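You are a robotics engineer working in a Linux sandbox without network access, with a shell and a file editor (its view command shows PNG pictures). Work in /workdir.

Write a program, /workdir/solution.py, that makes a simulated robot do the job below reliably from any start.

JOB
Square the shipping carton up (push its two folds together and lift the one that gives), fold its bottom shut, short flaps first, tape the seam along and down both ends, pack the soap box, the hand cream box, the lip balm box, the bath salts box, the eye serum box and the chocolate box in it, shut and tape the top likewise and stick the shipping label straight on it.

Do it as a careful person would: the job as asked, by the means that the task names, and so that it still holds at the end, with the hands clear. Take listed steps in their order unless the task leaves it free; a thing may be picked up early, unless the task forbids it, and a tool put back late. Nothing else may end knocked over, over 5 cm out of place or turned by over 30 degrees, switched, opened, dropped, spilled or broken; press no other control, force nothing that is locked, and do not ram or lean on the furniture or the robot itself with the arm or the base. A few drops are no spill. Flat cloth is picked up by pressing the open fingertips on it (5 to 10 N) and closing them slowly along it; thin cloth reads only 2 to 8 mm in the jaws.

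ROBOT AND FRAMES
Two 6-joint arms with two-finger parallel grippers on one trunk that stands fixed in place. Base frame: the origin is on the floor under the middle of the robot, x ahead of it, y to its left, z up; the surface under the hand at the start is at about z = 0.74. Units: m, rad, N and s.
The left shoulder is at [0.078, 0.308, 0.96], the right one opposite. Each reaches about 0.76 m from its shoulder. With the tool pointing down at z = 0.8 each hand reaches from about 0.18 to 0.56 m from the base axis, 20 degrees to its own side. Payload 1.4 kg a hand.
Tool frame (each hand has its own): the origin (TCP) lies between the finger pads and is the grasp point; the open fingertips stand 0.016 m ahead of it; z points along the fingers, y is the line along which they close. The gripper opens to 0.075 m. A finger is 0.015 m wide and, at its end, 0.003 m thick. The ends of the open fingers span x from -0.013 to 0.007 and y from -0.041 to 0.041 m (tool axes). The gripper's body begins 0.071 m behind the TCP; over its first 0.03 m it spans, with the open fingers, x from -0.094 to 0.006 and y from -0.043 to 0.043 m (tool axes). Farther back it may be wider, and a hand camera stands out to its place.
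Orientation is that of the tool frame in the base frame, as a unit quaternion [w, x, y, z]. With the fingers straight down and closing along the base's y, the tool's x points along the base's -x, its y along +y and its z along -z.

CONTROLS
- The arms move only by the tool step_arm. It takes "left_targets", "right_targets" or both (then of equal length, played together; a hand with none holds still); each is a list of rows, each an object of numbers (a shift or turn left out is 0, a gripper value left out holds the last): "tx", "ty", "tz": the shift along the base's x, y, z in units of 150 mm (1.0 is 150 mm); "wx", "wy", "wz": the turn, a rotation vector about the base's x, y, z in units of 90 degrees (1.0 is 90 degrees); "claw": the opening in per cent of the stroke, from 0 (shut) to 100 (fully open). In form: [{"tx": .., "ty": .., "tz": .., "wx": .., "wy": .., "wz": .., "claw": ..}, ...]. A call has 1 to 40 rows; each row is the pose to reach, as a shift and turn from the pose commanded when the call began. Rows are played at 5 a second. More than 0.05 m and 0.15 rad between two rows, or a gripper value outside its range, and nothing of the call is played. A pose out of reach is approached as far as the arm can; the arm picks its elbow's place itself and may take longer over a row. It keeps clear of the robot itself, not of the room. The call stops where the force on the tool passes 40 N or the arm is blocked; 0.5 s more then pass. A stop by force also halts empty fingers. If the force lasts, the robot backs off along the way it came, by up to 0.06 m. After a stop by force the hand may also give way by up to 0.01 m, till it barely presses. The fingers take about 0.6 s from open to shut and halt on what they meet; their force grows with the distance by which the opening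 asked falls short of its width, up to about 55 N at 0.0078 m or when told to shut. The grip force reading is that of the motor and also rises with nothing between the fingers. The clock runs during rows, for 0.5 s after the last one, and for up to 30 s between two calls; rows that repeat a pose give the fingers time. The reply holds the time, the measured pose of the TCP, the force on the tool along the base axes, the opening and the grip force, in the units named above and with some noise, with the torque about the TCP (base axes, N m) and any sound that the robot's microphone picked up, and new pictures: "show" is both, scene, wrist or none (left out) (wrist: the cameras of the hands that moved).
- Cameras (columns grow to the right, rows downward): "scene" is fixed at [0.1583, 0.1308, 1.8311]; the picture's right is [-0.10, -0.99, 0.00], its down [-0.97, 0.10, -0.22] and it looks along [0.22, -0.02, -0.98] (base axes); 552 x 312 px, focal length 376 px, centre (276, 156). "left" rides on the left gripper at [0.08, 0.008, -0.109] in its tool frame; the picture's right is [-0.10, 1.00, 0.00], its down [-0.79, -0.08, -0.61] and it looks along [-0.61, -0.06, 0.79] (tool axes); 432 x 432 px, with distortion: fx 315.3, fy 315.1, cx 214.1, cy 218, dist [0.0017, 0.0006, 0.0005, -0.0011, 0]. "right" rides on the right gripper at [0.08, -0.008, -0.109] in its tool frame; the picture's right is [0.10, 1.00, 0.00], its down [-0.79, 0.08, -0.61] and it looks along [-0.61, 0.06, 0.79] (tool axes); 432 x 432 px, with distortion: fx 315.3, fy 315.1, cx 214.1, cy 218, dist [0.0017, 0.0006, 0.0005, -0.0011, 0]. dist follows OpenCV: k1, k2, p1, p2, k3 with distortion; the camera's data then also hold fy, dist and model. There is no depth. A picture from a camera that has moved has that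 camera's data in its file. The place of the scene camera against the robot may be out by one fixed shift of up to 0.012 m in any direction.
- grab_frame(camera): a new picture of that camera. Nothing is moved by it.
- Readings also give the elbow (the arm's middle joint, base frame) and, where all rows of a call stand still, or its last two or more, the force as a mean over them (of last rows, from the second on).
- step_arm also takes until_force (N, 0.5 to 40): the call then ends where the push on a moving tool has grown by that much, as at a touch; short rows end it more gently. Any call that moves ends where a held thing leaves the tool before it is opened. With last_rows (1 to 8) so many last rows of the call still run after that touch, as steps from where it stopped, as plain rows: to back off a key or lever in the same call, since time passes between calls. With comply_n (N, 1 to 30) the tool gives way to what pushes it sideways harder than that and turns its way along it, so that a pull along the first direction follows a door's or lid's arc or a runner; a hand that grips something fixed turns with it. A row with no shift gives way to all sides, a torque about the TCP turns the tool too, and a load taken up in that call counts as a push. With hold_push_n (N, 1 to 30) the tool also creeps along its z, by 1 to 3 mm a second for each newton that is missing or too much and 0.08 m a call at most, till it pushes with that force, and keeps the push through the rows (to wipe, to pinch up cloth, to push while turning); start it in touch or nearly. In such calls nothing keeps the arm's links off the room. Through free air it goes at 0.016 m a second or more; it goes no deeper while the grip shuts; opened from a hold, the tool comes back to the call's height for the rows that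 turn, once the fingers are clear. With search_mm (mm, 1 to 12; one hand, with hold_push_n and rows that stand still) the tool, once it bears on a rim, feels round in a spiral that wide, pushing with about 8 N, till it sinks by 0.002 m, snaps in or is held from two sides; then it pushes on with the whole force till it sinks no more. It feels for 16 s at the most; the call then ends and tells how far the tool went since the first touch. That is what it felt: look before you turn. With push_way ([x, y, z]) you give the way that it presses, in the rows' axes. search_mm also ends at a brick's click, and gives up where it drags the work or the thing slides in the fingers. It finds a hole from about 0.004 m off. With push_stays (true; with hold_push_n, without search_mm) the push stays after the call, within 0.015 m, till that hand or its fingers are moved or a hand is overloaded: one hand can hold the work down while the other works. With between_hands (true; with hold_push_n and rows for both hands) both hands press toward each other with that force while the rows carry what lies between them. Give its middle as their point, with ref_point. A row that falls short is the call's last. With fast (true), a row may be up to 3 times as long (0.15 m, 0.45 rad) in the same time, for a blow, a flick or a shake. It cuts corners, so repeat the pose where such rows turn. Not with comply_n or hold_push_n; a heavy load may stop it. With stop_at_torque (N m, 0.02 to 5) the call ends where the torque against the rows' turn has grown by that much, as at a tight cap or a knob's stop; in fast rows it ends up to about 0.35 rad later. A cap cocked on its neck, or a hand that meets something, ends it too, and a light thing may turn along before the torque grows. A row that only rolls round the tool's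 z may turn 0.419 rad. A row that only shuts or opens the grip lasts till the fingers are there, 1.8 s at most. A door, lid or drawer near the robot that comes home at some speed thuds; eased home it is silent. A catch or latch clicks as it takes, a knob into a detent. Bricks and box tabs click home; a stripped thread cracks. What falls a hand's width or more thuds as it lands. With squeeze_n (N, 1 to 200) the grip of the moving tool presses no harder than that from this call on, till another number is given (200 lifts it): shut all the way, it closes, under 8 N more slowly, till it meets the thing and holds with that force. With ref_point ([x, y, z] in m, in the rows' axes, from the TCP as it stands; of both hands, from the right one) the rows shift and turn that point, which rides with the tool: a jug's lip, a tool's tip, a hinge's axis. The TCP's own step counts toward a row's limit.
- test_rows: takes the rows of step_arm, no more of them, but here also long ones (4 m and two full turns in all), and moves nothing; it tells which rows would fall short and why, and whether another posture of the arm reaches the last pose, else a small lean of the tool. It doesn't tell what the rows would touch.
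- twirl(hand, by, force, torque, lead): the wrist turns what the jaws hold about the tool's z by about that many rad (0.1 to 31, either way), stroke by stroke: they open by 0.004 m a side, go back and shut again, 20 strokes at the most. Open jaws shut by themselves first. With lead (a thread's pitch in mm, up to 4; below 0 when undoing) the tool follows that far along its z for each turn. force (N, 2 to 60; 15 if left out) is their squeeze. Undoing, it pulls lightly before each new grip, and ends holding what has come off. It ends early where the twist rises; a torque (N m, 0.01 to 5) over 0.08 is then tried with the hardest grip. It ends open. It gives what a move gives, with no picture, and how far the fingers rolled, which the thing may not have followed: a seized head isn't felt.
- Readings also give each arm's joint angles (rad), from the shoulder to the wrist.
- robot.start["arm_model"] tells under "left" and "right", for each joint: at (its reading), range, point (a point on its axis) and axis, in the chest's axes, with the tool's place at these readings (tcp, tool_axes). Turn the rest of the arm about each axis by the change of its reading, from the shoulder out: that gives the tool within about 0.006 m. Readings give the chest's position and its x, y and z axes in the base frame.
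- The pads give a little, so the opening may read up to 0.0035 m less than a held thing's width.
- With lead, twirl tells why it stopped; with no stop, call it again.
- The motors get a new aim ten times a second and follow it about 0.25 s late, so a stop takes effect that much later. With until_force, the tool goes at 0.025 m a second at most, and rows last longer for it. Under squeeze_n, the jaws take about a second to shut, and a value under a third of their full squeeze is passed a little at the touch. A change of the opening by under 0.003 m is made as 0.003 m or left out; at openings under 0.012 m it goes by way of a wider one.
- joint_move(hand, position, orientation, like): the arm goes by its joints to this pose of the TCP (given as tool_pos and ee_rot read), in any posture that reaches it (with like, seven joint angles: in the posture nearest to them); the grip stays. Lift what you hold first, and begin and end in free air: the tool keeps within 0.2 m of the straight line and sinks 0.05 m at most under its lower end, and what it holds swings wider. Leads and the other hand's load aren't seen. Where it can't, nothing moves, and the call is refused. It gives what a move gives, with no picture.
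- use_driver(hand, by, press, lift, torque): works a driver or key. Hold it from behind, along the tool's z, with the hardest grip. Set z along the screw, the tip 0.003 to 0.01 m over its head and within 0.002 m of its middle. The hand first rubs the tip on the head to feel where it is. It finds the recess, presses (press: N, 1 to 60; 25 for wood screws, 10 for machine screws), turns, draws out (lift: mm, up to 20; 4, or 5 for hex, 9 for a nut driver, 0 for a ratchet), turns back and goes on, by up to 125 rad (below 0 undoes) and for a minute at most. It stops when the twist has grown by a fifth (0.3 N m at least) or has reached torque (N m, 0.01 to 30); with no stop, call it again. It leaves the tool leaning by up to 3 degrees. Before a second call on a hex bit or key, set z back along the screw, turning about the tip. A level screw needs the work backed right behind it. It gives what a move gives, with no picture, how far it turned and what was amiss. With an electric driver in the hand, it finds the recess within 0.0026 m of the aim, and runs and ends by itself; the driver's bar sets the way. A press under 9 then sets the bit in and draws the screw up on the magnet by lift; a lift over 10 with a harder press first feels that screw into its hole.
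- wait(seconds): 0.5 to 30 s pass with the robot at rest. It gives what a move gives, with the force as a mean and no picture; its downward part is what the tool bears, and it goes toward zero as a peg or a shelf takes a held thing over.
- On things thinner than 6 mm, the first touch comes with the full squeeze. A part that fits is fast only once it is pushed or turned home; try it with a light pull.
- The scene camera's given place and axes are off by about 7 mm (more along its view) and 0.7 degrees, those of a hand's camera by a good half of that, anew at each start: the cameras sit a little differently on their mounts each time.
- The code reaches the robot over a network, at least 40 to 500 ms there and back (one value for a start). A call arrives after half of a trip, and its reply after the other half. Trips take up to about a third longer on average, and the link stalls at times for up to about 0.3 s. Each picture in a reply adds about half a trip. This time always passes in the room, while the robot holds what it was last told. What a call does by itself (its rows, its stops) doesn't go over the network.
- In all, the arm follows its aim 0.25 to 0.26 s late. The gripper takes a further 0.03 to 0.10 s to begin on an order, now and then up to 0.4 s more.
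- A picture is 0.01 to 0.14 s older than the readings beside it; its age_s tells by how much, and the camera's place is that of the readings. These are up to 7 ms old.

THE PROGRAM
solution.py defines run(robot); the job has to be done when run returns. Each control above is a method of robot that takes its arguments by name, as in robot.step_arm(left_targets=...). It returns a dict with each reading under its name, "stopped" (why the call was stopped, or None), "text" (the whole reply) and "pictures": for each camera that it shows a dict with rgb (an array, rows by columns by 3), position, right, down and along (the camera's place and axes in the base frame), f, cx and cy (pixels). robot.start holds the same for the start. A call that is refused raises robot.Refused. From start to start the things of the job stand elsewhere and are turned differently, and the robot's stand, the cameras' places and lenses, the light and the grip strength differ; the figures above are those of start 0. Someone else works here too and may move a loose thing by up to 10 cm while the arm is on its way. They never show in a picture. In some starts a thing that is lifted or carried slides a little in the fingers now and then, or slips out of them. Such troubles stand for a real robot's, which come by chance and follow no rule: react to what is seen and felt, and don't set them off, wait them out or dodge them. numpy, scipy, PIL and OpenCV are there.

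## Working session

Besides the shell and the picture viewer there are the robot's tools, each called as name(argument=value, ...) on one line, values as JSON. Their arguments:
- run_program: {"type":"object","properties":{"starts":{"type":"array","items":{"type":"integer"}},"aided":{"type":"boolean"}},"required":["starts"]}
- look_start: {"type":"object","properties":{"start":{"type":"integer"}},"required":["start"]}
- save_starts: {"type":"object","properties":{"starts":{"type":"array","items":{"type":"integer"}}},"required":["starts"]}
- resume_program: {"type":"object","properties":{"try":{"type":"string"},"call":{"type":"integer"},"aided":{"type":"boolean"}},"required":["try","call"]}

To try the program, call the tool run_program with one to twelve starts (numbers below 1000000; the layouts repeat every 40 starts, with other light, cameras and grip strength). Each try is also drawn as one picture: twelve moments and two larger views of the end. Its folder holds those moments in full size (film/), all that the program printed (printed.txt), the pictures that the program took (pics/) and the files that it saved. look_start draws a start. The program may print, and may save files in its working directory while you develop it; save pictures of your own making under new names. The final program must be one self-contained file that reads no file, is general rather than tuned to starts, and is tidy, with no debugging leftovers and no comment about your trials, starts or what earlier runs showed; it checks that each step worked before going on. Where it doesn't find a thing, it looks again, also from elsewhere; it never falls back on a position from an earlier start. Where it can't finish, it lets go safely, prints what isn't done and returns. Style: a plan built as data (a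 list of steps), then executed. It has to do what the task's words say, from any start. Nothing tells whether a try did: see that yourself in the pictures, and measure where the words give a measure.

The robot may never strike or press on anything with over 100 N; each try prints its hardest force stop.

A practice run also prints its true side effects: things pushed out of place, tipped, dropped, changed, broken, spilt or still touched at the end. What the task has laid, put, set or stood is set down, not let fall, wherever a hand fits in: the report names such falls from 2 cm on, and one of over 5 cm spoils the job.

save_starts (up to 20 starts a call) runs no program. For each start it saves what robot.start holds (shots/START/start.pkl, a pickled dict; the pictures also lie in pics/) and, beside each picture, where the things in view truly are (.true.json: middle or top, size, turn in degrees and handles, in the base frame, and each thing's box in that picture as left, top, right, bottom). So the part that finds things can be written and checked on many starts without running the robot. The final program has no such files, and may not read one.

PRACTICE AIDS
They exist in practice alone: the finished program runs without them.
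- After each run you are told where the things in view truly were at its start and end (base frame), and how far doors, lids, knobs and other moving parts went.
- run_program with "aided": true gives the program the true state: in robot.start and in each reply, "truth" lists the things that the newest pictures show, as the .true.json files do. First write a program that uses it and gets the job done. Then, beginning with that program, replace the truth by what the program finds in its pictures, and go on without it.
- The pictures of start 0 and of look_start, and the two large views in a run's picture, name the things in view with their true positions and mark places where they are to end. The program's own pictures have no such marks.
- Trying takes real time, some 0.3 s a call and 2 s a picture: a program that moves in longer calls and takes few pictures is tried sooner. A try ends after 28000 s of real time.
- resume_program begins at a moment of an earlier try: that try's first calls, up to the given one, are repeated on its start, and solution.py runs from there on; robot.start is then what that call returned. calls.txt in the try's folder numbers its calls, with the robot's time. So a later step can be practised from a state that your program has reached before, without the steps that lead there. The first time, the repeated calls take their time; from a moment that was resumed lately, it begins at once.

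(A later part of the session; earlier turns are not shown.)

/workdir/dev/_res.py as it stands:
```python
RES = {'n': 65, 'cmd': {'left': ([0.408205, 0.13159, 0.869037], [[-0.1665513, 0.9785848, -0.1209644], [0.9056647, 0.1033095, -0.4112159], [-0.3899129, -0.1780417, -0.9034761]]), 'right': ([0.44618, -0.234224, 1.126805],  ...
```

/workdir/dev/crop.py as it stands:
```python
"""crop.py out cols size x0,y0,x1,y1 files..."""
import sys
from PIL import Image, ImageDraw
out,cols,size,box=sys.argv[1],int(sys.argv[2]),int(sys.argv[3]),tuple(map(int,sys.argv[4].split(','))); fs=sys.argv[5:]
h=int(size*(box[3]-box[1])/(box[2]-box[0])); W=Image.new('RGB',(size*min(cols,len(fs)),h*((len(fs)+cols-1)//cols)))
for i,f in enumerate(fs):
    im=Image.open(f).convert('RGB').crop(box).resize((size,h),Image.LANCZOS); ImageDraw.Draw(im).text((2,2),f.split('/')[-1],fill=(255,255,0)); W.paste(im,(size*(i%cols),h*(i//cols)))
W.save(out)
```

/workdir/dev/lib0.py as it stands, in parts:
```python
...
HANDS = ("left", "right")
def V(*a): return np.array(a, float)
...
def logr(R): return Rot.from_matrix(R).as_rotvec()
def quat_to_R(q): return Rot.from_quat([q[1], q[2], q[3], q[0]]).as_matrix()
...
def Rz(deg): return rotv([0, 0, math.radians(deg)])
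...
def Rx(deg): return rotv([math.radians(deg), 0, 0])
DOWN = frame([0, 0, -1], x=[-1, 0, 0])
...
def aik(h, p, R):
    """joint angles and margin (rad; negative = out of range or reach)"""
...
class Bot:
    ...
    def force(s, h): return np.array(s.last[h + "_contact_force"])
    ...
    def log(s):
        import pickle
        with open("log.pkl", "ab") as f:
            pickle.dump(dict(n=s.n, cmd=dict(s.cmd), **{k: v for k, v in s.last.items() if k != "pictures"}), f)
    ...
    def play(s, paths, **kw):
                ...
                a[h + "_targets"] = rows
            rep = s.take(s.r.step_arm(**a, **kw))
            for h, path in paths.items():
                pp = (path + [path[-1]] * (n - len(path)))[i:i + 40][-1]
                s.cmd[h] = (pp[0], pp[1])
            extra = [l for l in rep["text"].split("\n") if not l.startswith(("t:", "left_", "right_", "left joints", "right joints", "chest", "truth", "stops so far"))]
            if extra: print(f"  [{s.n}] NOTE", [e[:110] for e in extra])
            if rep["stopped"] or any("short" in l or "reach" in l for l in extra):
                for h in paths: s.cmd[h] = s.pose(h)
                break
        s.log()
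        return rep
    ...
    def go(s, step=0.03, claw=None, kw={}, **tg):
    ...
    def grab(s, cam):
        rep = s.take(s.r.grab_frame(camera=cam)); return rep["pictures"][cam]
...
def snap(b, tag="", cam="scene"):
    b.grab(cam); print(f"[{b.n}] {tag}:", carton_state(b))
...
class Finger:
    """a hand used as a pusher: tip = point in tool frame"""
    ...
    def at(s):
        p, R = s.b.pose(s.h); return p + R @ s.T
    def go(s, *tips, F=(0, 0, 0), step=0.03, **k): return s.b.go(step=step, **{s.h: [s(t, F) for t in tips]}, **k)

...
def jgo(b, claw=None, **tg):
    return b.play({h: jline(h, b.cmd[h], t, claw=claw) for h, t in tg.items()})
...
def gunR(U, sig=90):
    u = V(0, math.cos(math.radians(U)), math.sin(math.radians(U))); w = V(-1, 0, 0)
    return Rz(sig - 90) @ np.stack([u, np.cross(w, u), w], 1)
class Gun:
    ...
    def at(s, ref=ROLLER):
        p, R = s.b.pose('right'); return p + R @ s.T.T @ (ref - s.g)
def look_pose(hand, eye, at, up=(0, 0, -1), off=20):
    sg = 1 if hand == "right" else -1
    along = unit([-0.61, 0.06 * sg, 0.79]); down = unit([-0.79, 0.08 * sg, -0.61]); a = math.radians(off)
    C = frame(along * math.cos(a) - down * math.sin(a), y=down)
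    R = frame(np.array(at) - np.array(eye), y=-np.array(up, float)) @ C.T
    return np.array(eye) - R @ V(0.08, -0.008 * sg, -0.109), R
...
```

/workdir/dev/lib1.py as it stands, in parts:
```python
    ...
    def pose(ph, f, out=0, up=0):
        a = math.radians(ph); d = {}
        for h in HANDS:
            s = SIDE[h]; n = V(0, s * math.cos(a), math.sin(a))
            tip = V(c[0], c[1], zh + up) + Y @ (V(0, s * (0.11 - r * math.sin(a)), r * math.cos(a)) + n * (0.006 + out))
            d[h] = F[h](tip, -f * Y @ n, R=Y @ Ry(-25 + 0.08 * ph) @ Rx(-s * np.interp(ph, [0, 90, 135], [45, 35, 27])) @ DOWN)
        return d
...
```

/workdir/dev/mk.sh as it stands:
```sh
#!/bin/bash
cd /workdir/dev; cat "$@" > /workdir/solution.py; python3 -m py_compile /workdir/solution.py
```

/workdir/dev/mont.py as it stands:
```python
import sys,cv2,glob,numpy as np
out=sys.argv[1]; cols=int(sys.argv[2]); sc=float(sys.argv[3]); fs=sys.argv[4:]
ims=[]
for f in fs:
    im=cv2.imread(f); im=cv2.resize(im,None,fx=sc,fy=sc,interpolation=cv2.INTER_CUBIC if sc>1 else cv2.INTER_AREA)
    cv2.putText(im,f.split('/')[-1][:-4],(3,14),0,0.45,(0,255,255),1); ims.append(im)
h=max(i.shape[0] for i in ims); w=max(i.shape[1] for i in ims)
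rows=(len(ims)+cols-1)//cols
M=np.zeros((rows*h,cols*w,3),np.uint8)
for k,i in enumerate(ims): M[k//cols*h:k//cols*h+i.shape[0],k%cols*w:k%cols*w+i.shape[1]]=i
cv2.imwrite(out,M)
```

resume_program(try="046_start13", call=65, aided=true)

```text
start 13: the program ran to its end; ended at 182 s after 32 calls; force stops 0; side effects: order gun is still touched; picture: runs/051_start13/film.png
truly, at the start (base frame, m): shipping carton middle [0.485, 0.11, 0.742], turned -90.0 degrees; soap box middle [0.39, 0.31, 0.754], turned -86.0 degrees; shipping carton inside top [0.443, 0.11, 0.818], turned -90.0 degrees; hand cream box middle [0.39, 0.405, 0.755], turned -95.0 degrees; lip balm box middle [0.512, 0.31, 0.752], turned -93.0 degrees; bath salts box middle [0.512, 0.405, 0.756], turned -84.0 degrees; eye serum box middle [0.634, 0.31, 0.756], turned -88.0 degrees; chocolate box middle [0.634, 0.405, 0.751], turned -94.0 degrees; shipping label middle [0.47, -0.41, 0.815], turned -90.0 degrees; shipping carton back bottom flap middle [0.399, -0.04, 0.751], turned to 0.0 degrees (shut 90.0, open 0.0); shipping carton front bottom flap middle [0.399, 0.11, 0.742], turned to 0.0 degrees (shut 90.0, open 0.0); shipping carton left bottom flap middle [0.403, 0.145, 0.748], turned to 0.0 degrees (shut 90.0, open 0.0); shipping carton back wall middle [0.485, -0.04, 0.751], turned to 178.0 degrees (shut 90.0, open 0.0); shipping carton left wall middle [0.485, 0.145, 0.748], turned to 2.0 degrees (shut 90.0, open 0.0); shipping carton back top flap middle [0.571, -0.04, 0.751], turned to 0.0 degrees (shut 90.0, open 0.0); shipping carton front top flap middle [0.571, 0.11, 0.742], turned to 0.0 degrees (shut 90.0, open 0.0)
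truly, at the end (base frame, m): shipping carton middle [0.377, 0.038, 0.864], turned -83.0 degrees; soap box middle [0.39, 0.31, 0.754], turned -86.0 degrees; shipping carton inside top [0.454, 0.048, 0.906], turned -83.0 degrees; hand cream box middle [0.39, 0.405, 0.755], turned -95.0 degrees; lip balm box middle [0.512, 0.31, 0.752], turned -93.0 degrees; bath salts box middle [0.512, 0.405, 0.756], turned -84.0 degrees; eye serum box middle [0.634, 0.31, 0.756], turned -88.0 degrees; chocolate box middle [0.634, 0.405, 0.751], turned -94.0 degrees; shipping label middle [0.47, -0.41, 0.815], turned -90.0 degrees; blue tape gun middle [0.478, 0.127, 1.093], turned 117.0 degrees; shipping carton left bottom flap middle [0.444, 0.119, 0.909], turned to 88.1 degrees (shut 90.0, open 0.0); shipping carton left wall middle [0.441, 0.157, 0.864], turned to 88.7 degrees (shut 90.0, open 0.0); shipping carton front bottom flap middle [0.408, 0.042, 0.935], turned to 53.1 degrees (shut 90.0, open 0.0); shipping carton left top flap middle [0.441, 0.157, 0.782], turned to -0.0 degrees (shut 90.0, open 0.0); shipping carton back bottom flap middle [0.5, 0.05, 0.935], turned to 53.2 degrees (shut 90.0, open 0.0); shipping carton back wall middle [0.53, 0.054, 0.864], turned to 91.3 degrees (shut 90.0, open 0.0)
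truly, parts that move: shipping carton back bottom flap turns from 90 (shut) to 0 (open) degrees: 0 at the start, 0 to 90.3 on the way, 53.2 at the end; shipping carton front bottom flap turns from 90 (shut) to 0 (open) degrees: 0 at the start, 0 to 90.3 on the way, 53.1 at the end; shipping carton left bottom flap turns from 90 (shut) to 0 (open) degrees: 0 at the start, 0 to 90 on the way, 88.1 at the end; shipping carton back wall turns from 90 (shut) to 0 (open) degrees: 178 at the start, 91.3 to 178 on the way, 91.3 at the end; shipping carton left wall turns from 90 (shut) to 0 (open) degrees: 2 at the start, 2 to 88.7 on the way, 88.7 at the end; shipping carton back top flap turns from 90 (shut) to 0 (open) degrees: 0 at the start, 0 to 0 on the way, 0 at the end; shipping carton front top flap turns from 90 (shut) to 0 (open) degrees: 0 at the start, 0 to 0.1 on the way, 0.1 at the end; shipping carton right bottom flap turns from 90 (shut) to 0 (open) degrees: 90 at the start, 88.1 to 90 on the way, 88.1 at the end
[67] near roller [   4. -139.  -32.] [-3. -0. -3.]
[68] f0 roller [   4. -111.  -33.] [-2. -1. -5.]
[69] f2 roller [   3. -109.  -32.] [-1. -2. -2.]
[70] f4 roller [   2. -107.  -28.] [-0. -4. -5.]
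  [71] NOTE ['heard: rip, snap', 'stopped in row 2 (right hand): the arm was blocked; the commanded pose is now the measured one']
[71] f6 roller [ -22. -123.  -63.] [ 0.  0. -2.]
  [72] NOTE ['heard: rip, snap', 'stopped in row 12 (right hand): the arm was blocked; the commanded pose is now the measured one']
[72] f6 roller [   4. -114.  -23.] [ 0. -1. -4.]
[73] : C[0.377, 0.042, 0.864] yaw -83.0 tilt 90 Bb=77.9 Bw=92.6 Fb=80.4 Lb=89.5 Lw=87.4 Rb=89.4 Rt=-1.2 Rw=87.4
[74] off roller [ 26. -84.  73.] [ 0. -0. -6.]
[75] over roller [ 21. -59.  63.] [-1. -1. -4.]
[76] : C[0.377, 0.042, 0.864] yaw -83.0 tilt 90 Bb=77.6 Bw=92.6 Fb=80.1 Ft=0.1 Lb=89.4 Lw=87.4 Rb=89.4 Rt=-1.2 Rw=87.4
[78] press roller [  8. -48.  30.] [-1. -3. -3.]
[79] roll roller [11. 13. 29.] [-0. -3. -2.]
[80] : C[0.377, 0.042, 0.864] yaw -83.0 tilt 90 Bb=80.8 Bw=92.6 Fb=80 Ft=0.1 Lb=89.4 Lw=87.4 Rb=89.5 Rt=-1.2 Rw=87.4
  [82] NOTE ['left hand out of reach, approached as far as the arm can: row 2 (row 2: the arm would meet the other arm; shor']
[85] roll roller [  5. 149.  37.] [0. 2. 0.]
[87] rise roller [ 15. 246.  92.] [-3. -5. -6.]
[89] cut-85 roller [ 12. 247.  85.] [ 2.  3. -3.]
[91] cut-75 roller [ 15. 244.  91.] [ 2.  3. -3.]
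  [93] NOTE ['stopped in row 4 (right hand): the arm was blocked; the commanded pose is now the measured one']
[93] cut-65 roller [  5. 226.  47.] [ 0.  0. -3.]
  [95] NOTE ['stopped in row 11 (right hand): the arm was blocked; the commanded pose is now the measured one']
[95] away roller [  6. 196.  88.] [-0.  0. -3.]
[97] : C[0.377, 0.038, 0.864] yaw -83.0 tilt 90 Bb=53.2 Bw=91.3 Fb=53.1 Lb=88.1 Lt=-0 Lw=88.7
```

```bash
cd /workdir/dev; cat > /tmp/blk.py <<'E'
import pickle,glob,numpy as np,sys
sys.path.insert(0,'/workdir/dev')
from lib0 import *
rows=[]
for f in sorted(glob.glob('/workdir/runs/*/log.pkl')):
    with open(f,'rb') as fh:
        while True:
            try: d=pickle.load(fh)
            except Exception: break
            if 'cmd' not in d: continue
            for h in HANDS:
                p,R=d['cmd'][h]; pm=np.array(d[h+'_tool_pos']); Rm=quat_to_R(d[h+'_ee_rot'])
                qc=aik(h,np.array(p),np.array(R))[0]; qm=aik(h,pm,Rm)[0]
                rows.append((f.split('/')[3][:3],d['n'],h[0],np.linalg.norm(pm-p),np.linalg.norm(logr(Rm@R.T)),np.abs(qc-qm).max(),(qc-qm).round(2),d.get('stopped')))
for k in (3,4,5):
    print('top by',k)
    seen=set();n=0
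    for r in sorted(rows,key=lambda r:-r[k]):
        key=(r[0],r[2])
        if key in seen: continue
        seen.add(key); print(r[:3],'%.3f %.3f %.3f'%r[3:6],r[6],r[7]); n+=1
        if n>5: break
print([ (r[1],round(r[3],3),round(r[4],2),r[6]) for r in rows if r[0]=='051' and r[2]=='r' and r[1] in (67,68,69,70,89,91)])
E
python /tmp/blk.py; grep -h -B0 "blocked" /workdir/runs/*/printed.txt | wc -l; grep -l blocked /workdir/runs/*/printed.txt
```

```text
top by 3
('009', 11, 'r') 0.132 0.496 0.420 [ 0.11 -0.02 -0.05 -0.21 -0.42  0.13] None
('021', 11, 'r') 0.122 0.412 0.279 [ 0.11  0.   -0.05 -0.18 -0.28  0.08] None
('020', 10, 'r') 0.120 0.416 0.271 [ 0.1   0.   -0.04 -0.22 -0.27  0.08] None
('044', 33, 'r') 0.116 0.381 0.227 [-0.01  0.09  0.06  0.23  0.03 -0.03] None
('022', 17, 'r') 0.114 0.396 0.302 [ 0.09 -0.01 -0.03 -0.15 -0.3   0.08] None
('009', 11, 'l') 0.113 0.461 0.450 [ 0.1  -0.01 -0.02 -0.06 -0.45  0.12] None
top by 4
('009', 11, 'r') 0.132 0.496 0.420 [ 0.11 -0.02 -0.05 -0.21 -0.42  0.13] None
('009', 11, 'l') 0.113 0.461 0.450 [ 0.1  -0.01 -0.02 -0.06 -0.45  0.12] None
('020', 10, 'r') 0.120 0.416 0.271 [ 0.1   0.   -0.04 -0.22 -0.27  0.08] None
('021', 11, 'r') 0.122 0.412 0.279 [ 0.11  0.   -0.05 -0.18 -0.28  0.08] None
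('040', 32, 'l') 0.109 0.410 0.261 [ 0.04  0.07  0.08  0.26 -0.02  0.01] None
('022', 17, 'r') 0.114 0.396 0.302 [ 0.09 -0.01 -0.03 -0.15 -0.3   0.08] None
top by 5
('009', 11, 'l') 0.113 0.461 0.450 [ 0.1  -0.01 -0.02 -0.06 -0.45  0.12] None
('009', 11, 'r') 0.132 0.496 0.420 [ 0.11 -0.02 -0.05 -0.21 -0.42  0.13] None
('020', 10, 'l') 0.101 0.360 0.317 [ 0.1  -0.01 -0.01  0.01 -0.32  0.09] None
('022', 40, 'r') 0.110 0.388 0.313 [ 0.1  -0.   -0.04 -0.13 -0.31  0.08] None
('021', 11, 'l') 0.102 0.350 0.311 [ 0.11 -0.02 -0.   -0.01 -0.31  0.09] None
('018', 11, 'r') 0.107 0.382 0.307 [ 0.09 -0.01 -0.04 -0.12 -0.31  0.07] None
[(67, np.float64(0.041), np.float64(0.14), array([-0.  , -0.01, -0.02, -0.1 , -0.  ,  0.01])), (68, np.float64(0.044), np.float64(0.15), array([ 0.  , -0.02, -0.03, -0.1 , -0.  ,  0.01])), (69, np.float64(0.054), np.float64(0.19), array([ 0.01, -0.03, -0.03, -0.1 , -0.03,  0.05])), (70, np.float64(0.062), np.float64(0.23), array([ 0.02, -0.03, -0.03, -0.11, -0.07,  0.09])), (89, np.float64(0.024), np.float64(0.06), array([ 0.01, -0.06,  0.04,  0.01,  0.06,  0.01])), (91, np.float64(0.025), np.float64(0.05), array([ 0.  , -0.07,  0.05,  0.02,  0.03,  0.03]))]
11
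/workdir/runs/009_start19/printed.txt
/workdir/runs/050_start13/printed.txt
/workdir/runs/051_start13/printed.txt
```

```bash
cd /workdir; grep -B2 -A3 blocked runs/009_start19/printed.txt | cut -c1-260 | head -40; ls runs/051_start13/film runs/051_start13/pics | tr '\n' ' '; python - <<'E'
import pickle
with open('/workdir/runs/051_start13/log.pkl','rb') as fh:
    while True:
        try: d=pickle.load(fh)
        except Exception: break
        if d['n'] in (70,71,91,93,95): print(d['n'], '\n'.join(l[:300] for l in d['text'].split('\n') if not l.startswith(('truth','chest'))))
E
```

```text
[11] 28 t=15 | l [0.391 0.214 0.756] e[  8 106 -39] r[26 -3  2] F[-0 26 -0] op0 | r [ 0.383 -0.146  0.76 ] e[ -12 -121  -52] r[-28   3  -4] F[  1 -27  -0] op0
[12] 28: C[0.385, 0.112, 0.742] yaw -90.0 tilt 0 Bw=178 Lb=0 Lt=0 Lw=2 Rb=-0 Rw=2
  [13] NOTE ['stops so far: 1', 'stopped in row 4 (left hand): the arm was blocked (hand on something outside); the commanded pose is now the m']
[13] 34 t=17 | l [0.387 0.226 0.754] e[0 0 0] r[0 0 0] F[ 0 -1 -0] op0 | r [ 0.377 -0.152  0.758] e[0 0 0] r[0 0 0] F[0 1 0] op0
[14] 34: C[0.385, 0.112, 0.742] yaw -90.0 tilt 0 Bw=178 Lb=0 Lt=0 Lw=2 Rb=-0 Rw=2
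  [15] NOTE ['stops so far: 1']
runs/051_start13/film: 00_140s.png 01_148s.png 02_148s.png 03_152s.png 04_159s.png 05_159s.png 06_164s.png 07_164s.png 08_173s.png 09_182s.png 10_182s.png 11_182s.png  runs/051_start13/pics: 090_left.json 090_left.png 099_scene.json 099_scene.png 102_scene.json 102_scene.png 103_left.json 103_left.png 106_scene.json 106_scene.png 107_left.json 107_left.png 110_left.json 110_left.png 112_left.json 112_left.png 115_left.json 115_left.png 117_left.json 117_left.png 119_left.json 119_left.png 121_left.json 121_left.png 123_left.json 123_left.png 124_scene.json 124_scene.png 70 t: 147.0
left_tool_pos: [0.4397, 0.103, 0.9264]
left_ee_rot: [0.207, 0.653, 0.7, -0.2]
left_contact_force: [0.2, 3.3, 24.7]
left_torque: [0.03, -0.09, -0.01]
left_opening: 0.0418
left_grip_force: 1.5
left_joint angles: [0.361, 0.452, 0.0, 1.504, 0.929, 1.042, -1.072]
left_elbow: [0.1862, 0.2519, 1.198]
right_tool_pos: [0.4669, -0.1802, 1.0558]
right_ee_rot: [0.687, 0.132, 0.691, 0.182]
right_contact_force: [-0.5, -3.7, -5.1]
right_torque: [-0.66, -0.12, -0.05]
right_opening: 0.0218
right_grip_force: 58.1
right_joint angles: [0.353, -0.211, 0.0, 2.541, -0.768, 1.852, 0.443]
right_elbow: [0.0269, -0.312, 1.218]
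right joints allow a turn about the tool's z of: [1.396, -2.443]
71 t: 148.5
left_tool_pos: [0.4437, 0.1012, 0.9358]
left_ee_rot: [0.222, 0.652, 0.696, -0.202]
left_contact_force: [1.2, 1.2, 4.9]
left_torque: [0.02, 0.05, -0.01]
left_opening: 0.0418
left_grip_force: 1.3
left_joint angles: [0.354, 0.44, 0.0, 1.494, 0.923, 1.025, -1.072]
left_elbow: [0.184, 0.254, 1.1989]
right_tool_pos: [0.4619, -0.1857, 1.0257]
right_ee_rot: [0.652, 0.124, 0.734, 0.144]
right_contact_force: [0.0, 0.4, -2.2]
right_torque: [0.0, -0.15, -0.02]
right_opening: 0.0218
right_grip_force: 57.9
right_joint angles: [0.354, -0.206, 0.0, 2.538, -0.648, 1.873, 0.419]
right_elbow: [0.028, -0.312, 1.218]
right joints allow a turn about the tool's z of: [1.571, -2.443]
heard: rip, snap
stops so far: 1
stopped in row 2 (right hand): the arm was blocked; the commanded pose is now the measured one
91 t: 176.3
left_tool_pos: [0.3931, 0.221, 0.9685]
left_ee_rot: [0.463, 0.333, 0.793, -0.214]
left_contact_force: [1.1, -0.4, -0.1]
left_torque: [0.05, -0.01, -0.01]
left_opening: 0.0415
left_grip_force: 0.0
left_joint angles: [-0.056, -0.246, 0.0, 2.384, 0.147, 0.822, -0.497]
left_elbow: [0.016, 0.2971, 1.2158]
right_tool_pos: [0.4628, 0.1789, 1.1788]
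right_ee_rot: [0.704, 0.007, 0.651, 0.283]
right_contact_force: [1.6, 3.2, -2.7]
right_torque: [-0.03, 0.06, 0.01]
right_opening: 0.0218
right_grip_force: 57.6
right_joint angles: [1.014, 0.508, 0.0, 1.347, -0.476, 2.204, 0.279]
right_elbow: [0.138, -0.1741, 1.1909]
right joints allow a turn about the tool's z of: [1.745, -2.269]
stops so far: 2
93 t: 178.3
left_tool_pos: [0.393, 0.2207, 0.9683]
left_ee_rot: [0.463, 0.333, 0.793, -0.214]
left_contact_force: [0.0, -0.8, -0.3]
left_torque: [0.0, 0.0, -0.02]
left_opening: 0.0415
left_grip_force: 0.0
left_joint angles: [-0.056, -0.246, 0.0, 2.384, 0.147, 0.822, -0.497]
left_elbow: [0.016, 0.2981, 1.2159]
right_tool_pos: [0.4745, 0.1508, 1.1254]
right_ee_rot: [0.663, 0.045, 0.684, 0.3]
right_contact_force: [0.1, 0.2, -3.2]
right_torque: [0.01, -0.03, 0.0]
right_opening: 0.0218
right_grip_force: 58.1
right_joint angles: [0.953, 0.45, 0.0, 1.555, -0.508, 2.162, 0.449]
right_elbow: [0.1378, -0.1897, 1.198]
right joints allow a turn about the tool's z of: [1.571, -2.443]
stops so far: 3
stopped in row 4 (right hand): the arm was blocked; the commanded pose is now the measured one
95 t: 181.8
left_tool_pos: [0.3935, 0.2204, 0.9689]
left_ee_rot: [0.465, 0.335, 0.791, -0.214]
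left_contact_force: [0.8, -0.3, 0.4]
left_torque: [-0.03, 0.0, -0.02]
left_opening: 0.0415
left_grip_force: 0.1
left_joint angles: [-0.054, -0.246, 0.0, 2.384, 0.141, 0.82, -0.497]
left_elbow: [0.016, 0.2981, 1.2159]
right_tool_pos: [0.4781, 0.1304, 1.1724]
right_ee_rot: [0.659, 0.043, 0.704, 0.261]
right_contact_force: [-0.5, 0.3, -2.9]
right_torque: [0.04, -0.12, 0.0]
right_opening: 0.0218
right_grip_force: 57.9
right_joint angles: [0.935, 0.396, 0.0, 1.384, -0.215, 2.19, 0.435]
right_elbow: [0.1318, -0.2021, 1.2028]
right joints allow a turn about the tool's z of: [1.571, -2.443]
stops so far: 4
stopped in row 11 (right hand): the arm was blocked; the commanded pose is now the measured one
```

View /workdir/runs/051_start13/film.png

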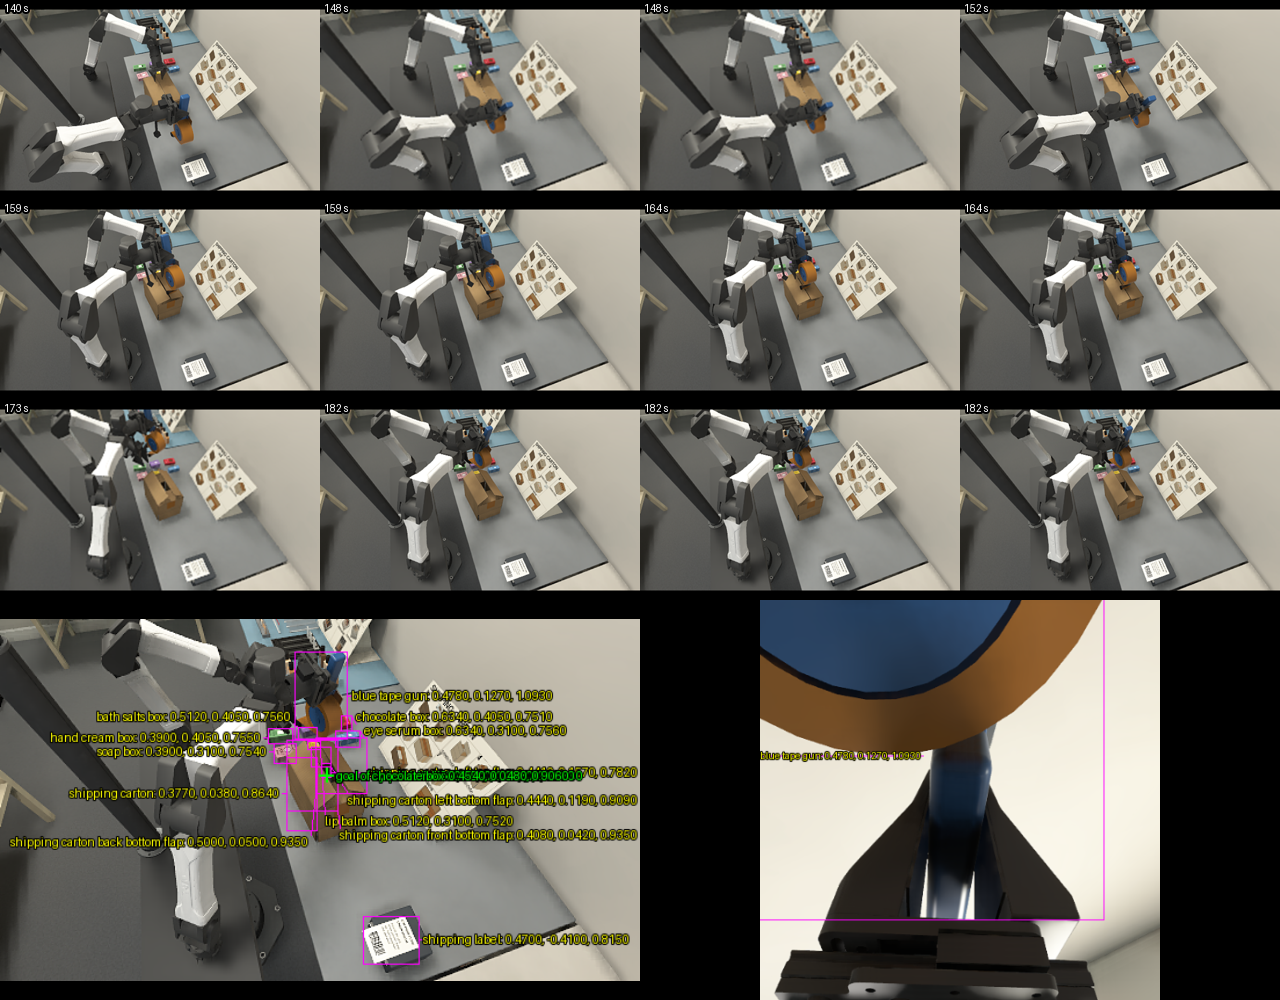

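```bash
cd /workdir; python dev/crop.py /tmp/m.png 4 320 270,110,400,240 runs/051_start13/film/0{1,3,4,6,8}_*.png runs/051_start13/film/11_*.png; cat > /tmp/blk.py <<'E'
import pickle,glob,numpy as np,sys
sys.path.insert(0,'/workdir/dev')
from lib0 import *
rows=[]
for f in sorted(glob.glob('/workdir/runs/*/log.pkl')):
    with open(f,'rb') as fh:
        while True:
            try: d=pickle.load(fh)
            except Exception: break
            if 'cmd' not in d: continue
            for h in HANDS:
                p,R=d['cmd'][h]; pm=np.array(d[h+'_tool_pos']); Rm=quat_to_R(d[h+'_ee_rot'])
                rows.append((f.split('/')[3][:3],d['n'],h[0],np.linalg.norm(pm-p),np.linalg.norm(logr(Rm@R.T)),np.linalg.norm(d[h+'_contact_force'])))
for lo in range(0,30,2):
    r=[x for x in rows if lo<=x[5]<lo+2]
    if r:
        x=max(r,key=lambda x:x[3]); print(lo,x[:3],'%.3f %.2f %.1f'%x[3:])
E
python /tmp/blk.py; grep -h "stopped in" runs/*/printed.txt | sed 's/.*stopped in row [0-9]*//' | cut -c1-90 | sort | uniq -c
```

```text
0 ('050', 69, 'l') 0.102 0.32 1.3
2 ('051', 78, 'l') 0.108 0.33 2.2
4 ('051', 75, 'l') 0.108 0.33 4.2
6 ('051', 70, 'r') 0.062 0.23 6.3
8 ('039', 33, 'r') 0.067 0.21 8.3
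10 ('019', 17, 'r') 0.077 0.26 11.8
12 ('044', 33, 'r') 0.116 0.38 13.2
14 ('040', 34, 'l') 0.112 0.38 14.9
16 ('022', 29, 'r') 0.112 0.39 17.8
18 ('022', 17, 'r') 0.114 0.40 19.5
20 ('021', 11, 'r') 0.122 0.41 21.4
22 ('009', 15, 'r') 0.089 0.32 22.0
24 ('050', 67, 'l') 0.093 0.30 24.7
26 ('009', 11, 'r') 0.132 0.50 26.7
      1  (left hand): the arm was blocked (hand on something outside); the commanded pose is now t
      5  (left hand): the force on the tool changed by as much as was asked; the commanded pose no
      1  (left hand): the force on the tool passed its limit at 40 N (the readings are from after 
      5  (right hand): the arm was blocked; the commanded pose is now the measured one']
      6  (right hand): the force on the tool changed by as much as was asked; the commanded pose n
      1  (right hand): the force on the tool passed its limit at 40 N (the readings are from after
```

View /tmp/m.png

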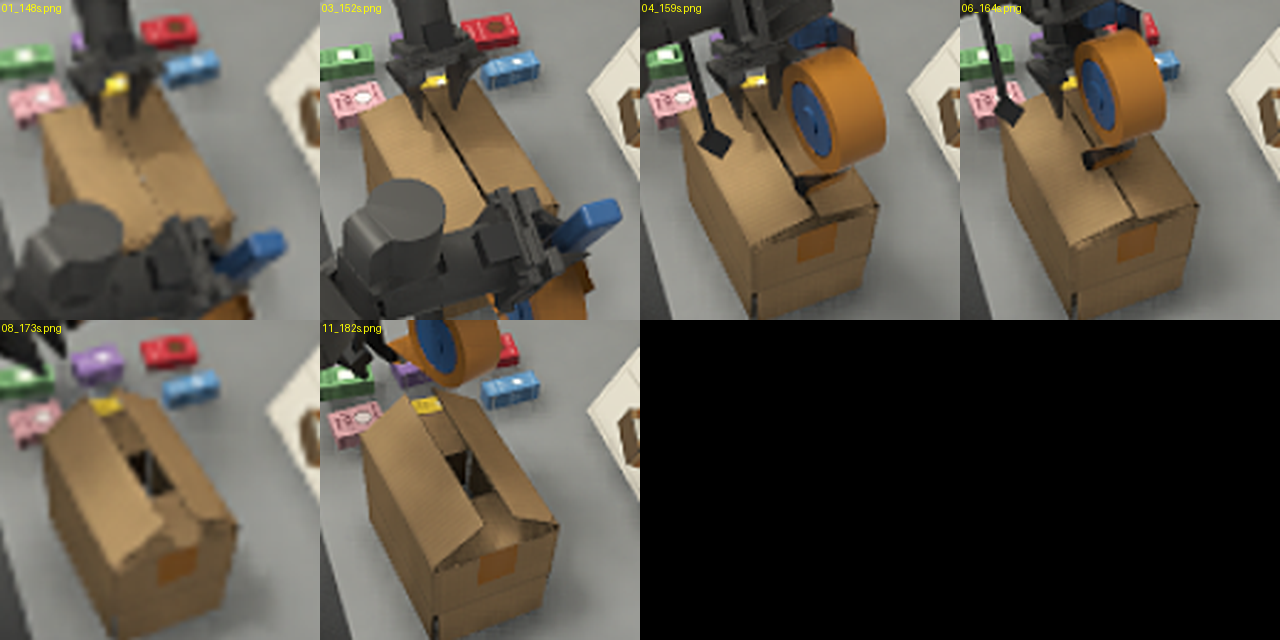

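```bash
cd /workdir/dev
python - <<'E'
s=open('lib0.py').read()
s=s.replace("""                for h in paths: s.cmd[h] = s.pose(h)
""","""                for h in (HANDS if rep["stopped"] else paths): s.cmd[h] = s.pose(h)
""")
open('lib0.py','w').write(s)
E
cat > e21.py <<'E'
def run(robot):
    b = Bot(robot); c, yaw = V(0.447, 0.042, 0.864), 4; Y = Rz(yaw); o = V(c[0], c[1], 0.916)
    gun = Gun(b, Rz(180) @ DOWN)
    def G(y, z, U, fy=0, fz=0, x=0, sg=0): return gun(o + Y @ V(x, y, z), gunR(U, 90 + yaw + sg), F=Y @ V(0, fy, fz), wt=4.3)
    def st(tag, *ps, step=0.01):
        rep = b.go(right=list(ps), step=step); print(f'[{b.n}]', tag, 'roller', (Y.T @ (gun.at() - o) * 1000).round(0), b.force('right').round(0), 'lag %.0f' % (1000 * np.linalg.norm(b.cmd['right'][0] - b.pose('right')[0])))
        return 'rip' in rep['text']
    L = Finger(b, 'left', Y @ Rx(-35) @ Rz(-90) @ DOWN)
    b.go(left=L(o + Y @ V(0, 0.05, 0.0), (0, -3, -22)), step=0.01)
    for F in (1.5, 2.5, 3.3, 4):
        st('near', G(-0.135, -0.04, -60), step=0.02)
        st('f0', G(-0.11, -0.038, -60), G(-0.11, -0.034, -60, F))
        if st(f'f{F}', G(-0.11, -0.008, -60, F)): break
        st('back', G(-0.135, -0.01, -60), step=0.02)
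    st('off', G(-0.11, 0.005, -70, 1), G(-0.11, 0.03, -90))
    st('over', G(-0.10, 0.035, -110), G(-0.08, 0.03, -110)); snap(b); b.grab('left')
    st('press', G(-0.075, 0.022, -110), G(-0.07, 0.022, -110, 1, -8))
    st('roll', G(-0.02, 0.022, -108, 2, -8)); snap(b); b.grab('left')
    look = look_pose('left', o + Y @ V(-0.02, 0.38, 0.03), o + Y @ V(0, 0.12, -0.02))
    b.go(left=[L(o + Y @ V(0, 0.05, 0.0)), L(o + Y @ V(0, 0.07, 0.01)), L(o + Y @ V(-0.02, 0.25, 0.02))], step=0.02)
    jgo(b, left=look); b.grab('left')
    st('roll', G(0.11, 0.022, -102, 2, -8, sg=5)); b.grab('left')
    st('rise', G(0.125, 0.025, -100, 2, 0, sg=8), G(0.18, 0.025, -97, 2, 0, sg=14)); b.grab('left')
    for U in (-85, -75, -65): st(f'cut{U}', G(0.18, 0.02, U, 2, 0, sg=14)); b.grab('left')
    st('away', G(0.18, 0.07, -65, 0, 0, sg=14)); b.grab('left'); snap(b)
E
./mk.sh _res.py lib0.py lib1.py e21.py; python dry.py 046 65 -q -c | tail -40 | grep -v "^\[.*roller" | tail -22
```

```text
  call 2 rows r: tip 324@1 body 187@1 hands 223@1
  call 6 rows r: tip 325@0 body 186@3 hands 185@5
  call 3 rows r: tip 345@0 body 190@0 hands 187@0
  call 3 rows r: tip 355@2 body 200@0 hands 204@0
  call 2 rows r: tip 324@1 body 187@1 hands 223@1
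  call 6 rows r: tip 325@0 body 186@4 hands 183@5
  call 3 rows r: tip 346@0 body 190@0 hands 185@0
  call 3 rows r: tip 355@2 body 199@0 hands 202@0
  call 16 rows r: tip 360@0 body 202@0 hands 180@15
  call 11 rows r: tip 387@10 body 228@10 hands 125@10
  call 7 rows r: tip 344@6 body 188@6 hands 98@6
  call 6 rows r: tip 344@5 body 187@5 hands 63@5
  call 17 rows l: tip 113@0 body 133@0 hands 34@6
  call 5 rows l: tip 192@0 body 186@4 hands 170@0
  call 11 rows r: tip 333@10 body 178@10 hands 100@10
  call 13 rows r: tip 339@0 body 183@0 hands 95@12
  call 5 rows r: tip 390@0 body 232@0 hands 97@0
  call 4 rows r: tip 396@0 body 233@3 hands 111@0
  call 4 rows r: tip 392@3 body 229@3 hands 124@0
  call 5 rows r: tip 398@0 body 235@0 hands 138@0
dry: t 193 worst margin {'left': np.float64(0.09), 'right': 0.29}
```

```bash
cd /workdir/dev; sed -i 's/G(-0.02, 0.022, -108, 2, -8)/G(-0.035, 0.022, -102, 2, -8)/; s/-110)/-104)/g; s/-110, 1, -8/-104, 1, -8/' e21.py; sed -i 's/b.go(left=\[L(o + Y @ V(0, 0.05, 0.0)), L(o + Y @ V(0, 0.07, 0.01))/b.go(left=[L(o + Y @ V(0, 0.07, 0.0)), L(o + Y @ V(0, 0.12, 0.005))/' e21.py; ./mk.sh _res.py lib0.py lib1.py e21.py; python dry.py 046 65 -q -c | grep -v "^\[.*roller" | tail -12
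```

```text
  call 9 rows r: tip 392@8 body 232@8 hands 133@8
  call 7 rows r: tip 345@6 body 187@6 hands 110@6
  call 4 rows r: tip 345@0 body 187@3 hands 82@3
  call 15 rows l: tip 113@0 body 133@0 hands 61@4
  call 5 rows l: tip 192@0 body 186@4 hands 206@0
  call 15 rows r: tip 333@14 body 178@14 hands 100@14
  call 13 rows r: tip 339@0 body 183@0 hands 95@12
  call 5 rows r: tip 390@0 body 232@0 hands 97@0
  call 4 rows r: tip 396@0 body 233@3 hands 111@0
  call 4 rows r: tip 392@3 body 229@3 hands 124@0
  call 5 rows r: tip 398@0 body 235@0 hands 138@0
dry: t 193 worst margin {'left': np.float64(0.09), 'right': 0.29}
```

resume_program(try="046_start13", call=65, aided=true)

```text
start 13: the program ran to its end; ended at 175 s after 28 calls; force stops 0; side effects: order gun is still touched; picture: runs/052_start13/film.png
truly, at the start (base frame, m): shipping carton middle [0.485, 0.11, 0.742], turned -90.0 degrees; soap box middle [0.39, 0.31, 0.754], turned -86.0 degrees; shipping carton inside top [0.443, 0.11, 0.818], turned -90.0 degrees; hand cream box middle [0.39, 0.405, 0.755], turned -95.0 degrees; lip balm box middle [0.512, 0.31, 0.752], turned -93.0 degrees; bath salts box middle [0.512, 0.405, 0.756], turned -84.0 degrees; eye serum box middle [0.634, 0.31, 0.756], turned -88.0 degrees; chocolate box middle [0.634, 0.405, 0.751], turned -94.0 degrees; shipping label middle [0.47, -0.41, 0.815], turned -90.0 degrees; shipping carton back bottom flap middle [0.399, -0.04, 0.751], turned to 0.0 degrees (shut 90.0, open 0.0); shipping carton front bottom flap middle [0.399, 0.11, 0.742], turned to 0.0 degrees (shut 90.0, open 0.0); shipping carton left bottom flap middle [0.403, 0.145, 0.748], turned to 0.0 degrees (shut 90.0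, open 0.0); shipping carton back wall middle [0.485, -0.04, 0.751], turned to 178.0 degrees (shut 90.0, open 0.0); shipping carton left wall middle [0.485, 0.145, 0.748], turned to 2.0 degrees (shut 90.0, open 0.0); shipping carton back top flap middle [0.571, -0.04, 0.751], turned to 0.0 degrees (shut 90.0, open 0.0); shipping carton front top flap middle [0.571, 0.11, 0.742], turned to 0.0 degrees (shut 90.0, open 0.0)
truly, at the end (base frame, m): shipping carton middle [0.37, 0.037, 0.864], turned -86.0 degrees; soap box middle [0.39, 0.31, 0.754], turned -86.0 degrees; shipping carton inside top [0.447, 0.043, 0.906], turned -86.0 degrees; hand cream box middle [0.39, 0.405, 0.755], turned -95.0 degrees; eye serum box middle [0.634, 0.31, 0.756], turned -88.0 degrees; chocolate box middle [0.634, 0.405, 0.751], turned -94.0 degrees; shipping label middle [0.47, -0.41, 0.815], turned -90.0 degrees; blue tape gun middle [0.47, 0.118, 1.072], turned 116.0 degrees; shipping carton left wall middle [0.439, 0.152, 0.864], turned to 88.1 degrees (shut 90.0, open 0.0); shipping carton left bottom flap middle [0.44, 0.114, 0.908], turned to 90.0 degrees (shut 90.0, open 0.0); shipping carton left top flap middle [0.439, 0.152, 0.782], turned to 0.0 degrees (shut 90.0, open 0.0); shipping carton back bottom flap middle [0.486, 0.041, 0.912], turned to 90.3 degrees (shut 90.0, open 0.0); shipping carton front bottom flap middle [0.408, 0.04, 0.912], turned to 90.2 degrees (shut 90.0, open 0.0); shipping carton right bottom flap middle [0.454, -0.033, 0.908], turned to 90.0 degrees (shut 90.0, open 0.0); shipping carton back wall middle [0.524, 0.044, 0.864], turned to 91.9 degrees (shut 90.0, open 0.0); shipping carton front top flap middle [0.371, 0.037, 0.778], turned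 to 0.6 degrees (shut 90.0, open 0.0)
truly, parts that move: shipping carton back bottom flap turns from 90 (shut) to 0 (open) degrees: 0 at the start, 0 to 90.3 on the way, 90.3 at the end; shipping carton front bottom flap turns from 90 (shut) to 0 (open) degrees: 0 at the start, 0 to 90.3 on the way, 90.2 at the end; shipping carton left bottom flap turns from 90 (shut) to 0 (open) degrees: 0 at the start, 0 to 90.1 on the way, 90 at the end; shipping carton back wall turns from 90 (shut) to 0 (open) degrees: 178 at the start, 91.9 to 178 on the way, 91.9 at the end; shipping carton left wall turns from 90 (shut) to 0 (open) degrees: 2 at the start, 2 to 88.1 on the way, 88.1 at the end; shipping carton back top flap turns from 90 (shut) to 0 (open) degrees: 0 at the start, 0 to 0 on the way, 0 at the end; shipping carton front top flap turns from 90 (shut) to 0 (open) degrees: 0 at the start, 0 to 0.6 on the way, 0.6 at the end; shipping carton right bottom flap turns from 90 (shut) to 0 (open) degrees: 90 at the start, 90 to 90 on the way, 90 at the end
[67] near roller [   2. -133.  -35.] [-2. -0. -3.] lag 40
[68] f0 roller [   1. -111.  -35.] [-0. -3. -5.] lag 51
[69] f1.5 roller [   0. -111.  -10.] [-1. -2. -6.] lag 53
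[70] off roller [   1. -107.   33.] [ 0. -1. -6.] lag 36
[71] over roller [  0. -78.  30.] [-1. -3. -5.] lag 31
[72] : C[0.371, 0.036, 0.864] yaw -86.0 tilt 90 Bb=90.3 Bw=91.9 Fb=90.3 Ft=0.5 Lb=90 Lw=88.1 Rb=90 Rt=-1.2 Rw=88.1
  [74] NOTE ['heard: rip']
[74] press roller [ -6. -70.  15.] [-0. -1.  3.] lag 18
  [75] NOTE ['heard: rip']
[75] roll roller [ -5. -27.  16.] [-2. -4.  1.] lag 17
[76] : C[0.37, 0.036, 0.864] yaw -86.0 tilt 90 Bb=90.3 Bw=91.9 Fb=90.3 Ft=0.5 Lb=90.1 Lw=88.1 Rb=90
  [81] NOTE ['heard: rip, rip, rip']
[81] roll roller [ -2. 122.  18.] [-3. -6.  0.] lag 22
[83] rise roller [ -3. 210.  41.] [-3. -5. -6.] lag 39
[85] cut-85 roller [ -5. 211.  35.] [ 1.  1. -4.] lag 47
[87] cut-75 roller [ -6. 207.  35.] [-0. -2. -4.] lag 51
[89] cut-65 roller [ -6. 203.  36.] [ 1.  2. -3.] lag 53
[91] away roller [ -2. 185.  68.] [-2. -2. -7.] lag 54
[93] : C[0.37, 0.037, 0.864] yaw -86.0 tilt 90 Bb=90.3 Bw=91.9 Fb=90.2 Ft=0.6 Lb=90 Lt=0 Lw=88.1 Rb=90
```

```bash
cd /workdir; ls runs/052_start13/pics/*.png runs/052_start13/film | tr '\n' ' '; python dev/mont.py /tmp/m2.png 4 0.74 $(ls runs/052_start13/pics/*_left.png | tail -8); python dev/crop.py /tmp/m.png 4 320 270,90,420,240 runs/052_start13/film/0{3,5,7}_*.png runs/052_start13/film/11_*.png
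```

```text
runs/052_start13/pics/090_left.png runs/052_start13/pics/098_scene.png runs/052_start13/pics/099_left.png runs/052_start13/pics/102_scene.png runs/052_start13/pics/103_left.png runs/052_start13/pics/106_left.png runs/052_start13/pics/109_left.png runs/052_start13/pics/111_left.png runs/052_start13/pics/113_left.png runs/052_start13/pics/115_left.png runs/052_start13/pics/117_left.png runs/052_start13/pics/120_left.png runs/052_start13/pics/121_scene.png  runs/052_start13/film: 00_140s.png 01_150s.png 02_150s.png 03_152s.png 04_156s.png 05_156s.png 06_165s.png 07_165s.png 08_175s.png 09_175s.png 10_175s.png 11_175s.png 
```

View /tmp/m2.png

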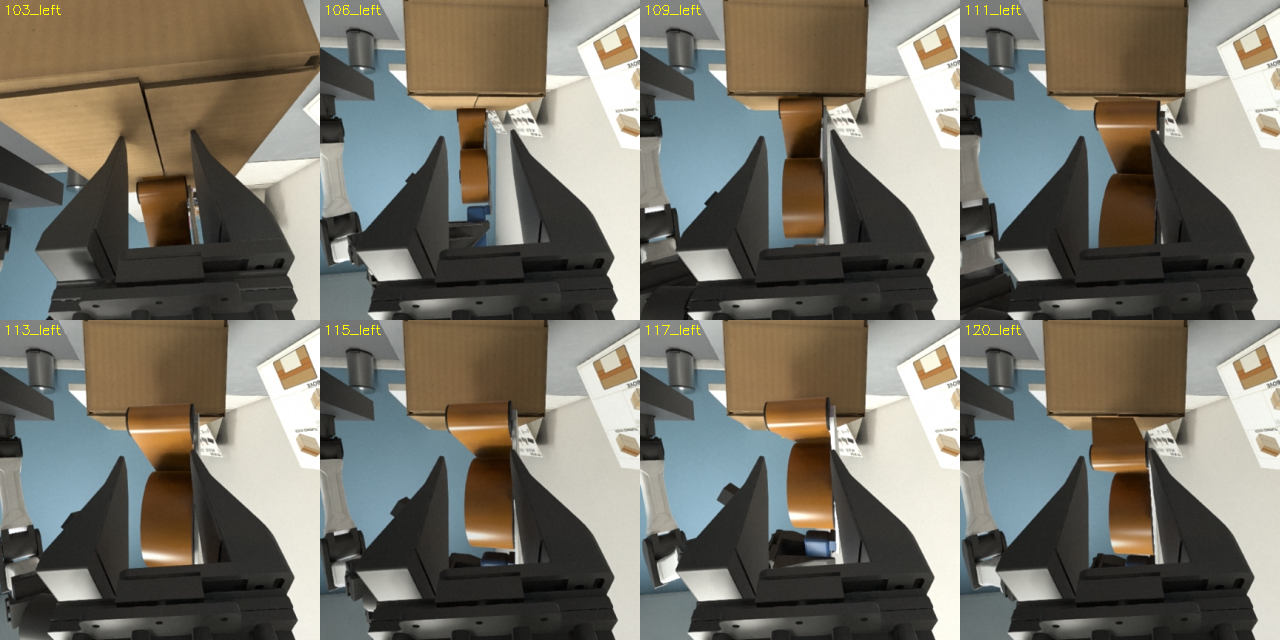

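View /tmp/m.png

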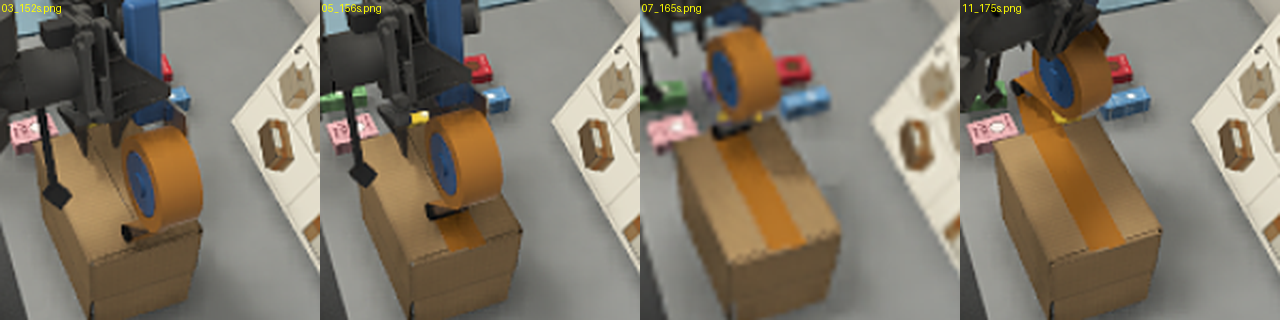

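```bash
cd /workdir; python - <<'E'
import json,glob,numpy as np
res=[]
for f in glob.glob('shots/*/pics/*_right.true.json')+glob.glob('shots/*/pics/*_scene.true.json'):
    T=json.load(open(f)); T=T if isinstance(T,list) else T.get('things',T)
    for t in T:
        if 'gun' in t['name']:
            bx=t.get('box') or t.get('bbox'); res.append(((bx[2]-bx[0])*(bx[3]-bx[1]),f,bx,t['centre'],t['yaw']))
res.sort(reverse=True)
for r in res[:8]: print(r)
E
ls runs/02[2345]_*/pics/*right.png | head -20
```

```text
runs/022_start13/pics/000_right.png
runs/022_start13/pics/002_right.png
runs/022_start13/pics/008_right.png
runs/022_start13/pics/010_right.png
runs/022_start13/pics/015_right.png
runs/022_start13/pics/018_right.png
runs/022_start13/pics/024_right.png
runs/022_start13/pics/026_right.png
runs/022_start13/pics/031_right.png
runs/022_start13/pics/034_right.png
runs/022_start13/pics/040_right.png
runs/022_start13/pics/042_right.png
runs/022_start13/pics/048_right.png
runs/022_start13/pics/050_right.png
runs/022_start13/pics/056_right.png
runs/022_start13/pics/058_right.png
runs/022_start13/pics/064_right.png
runs/022_start13/pics/066_right.png
runs/022_start13/pics/071_right.png
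runs/022_start13/pics/074_right.pngTraceback (most recent call last):
  File "<stdin>", line 7, in <module>
TypeError: 'NoneType' object is not subscriptable
```

```bash
cd /workdir; head -c 600 shots/13/pics/*right.true.json; echo; ls runs/023_start13/pics runs/046_start13/pics | tr '\n' ' '
```

```text
{"time_s": 0.0, "things": [{"name": "shipping carton", "centre": [0.485, 0.11, 0.742], "size": [0.22, 0.096, 0.004], "yaw": -90.0, "tilt": 0, "foot_top_z": [0.74, 0.743]}, {"name": "soap box", "centre": [0.39, 0.31, 0.754], "size": [0.052, 0.028, 0.078], "yaw": -86.0, "tilt": 90, "foot_top_z": [0.74, 0.768], "box": [419, 223, 435, 263]}, {"name": "shipping carton inside", "top": [0.443, 0.11, 0.818], "size": [0.208, 0.138], "yaw": -90.0}, {"name": "hand cream box", "centre": [0.39, 0.405, 0.755], "size": [0.04, 0.03, 0.095], "yaw": -95.0, "tilt": 90, "foot_top_z": [0.74, 0.77]}, {"name": "lip 
runs/023_start13/pics: 000_left.json 000_left.png 000_right.json 000_right.png 000_scene.json 000_scene.png 010_scene.json 010_scene.png 013_right.json 013_right.png 019_right.json 019_right.png 021_right.json 021_right.png 024_right.json 024_right.png 026_left.json 026_left.png 027_scene.json 027_scene.png  runs/046_start13/pics: 057_scene.json 057_scene.png 069_scene.json 069_scene.png 082_left.json 082_left.png 086_scene.json 086_scene.png 087_left.json 087_left.png 
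```

```bash
cd /workdir; python dev/mont.py /tmp/m.png 3 1.0 runs/023_start13/pics/013_right.png runs/023_start13/pics/019_right.png runs/023_start13/pics/021_right.png runs/023_start13/pics/024_right.png runs/023_start13/pics/026_left.png runs/046_start13/pics/087_left.png; ls runs/024*/pics runs/025*/pics runs/047*/pics runs/048*/pics | grep png | tr '\n' ' '
```

```text
028_scene.png 030_left.png 032_left.png 035_left.png 037_left.png 039_left.png 042_left.png 044_left.png 046_left.png 049_left.png 051_left.png 053_left.png 056_left.png 057_scene.png 029_scene.png 035_left.png 038_left.png 040_left.png 042_left.png 045_left.png 047_left.png 048_scene.png 089_left.png 092_left.png 094_left.png 096_left.png 098_left.png 101_left.png 102_scene.png 104_left.png 105_scene.png 097_left.png 099_left.png 102_left.png 104_left.png 106_left.png 108_left.png 111_left.png 112_scene.png 
```

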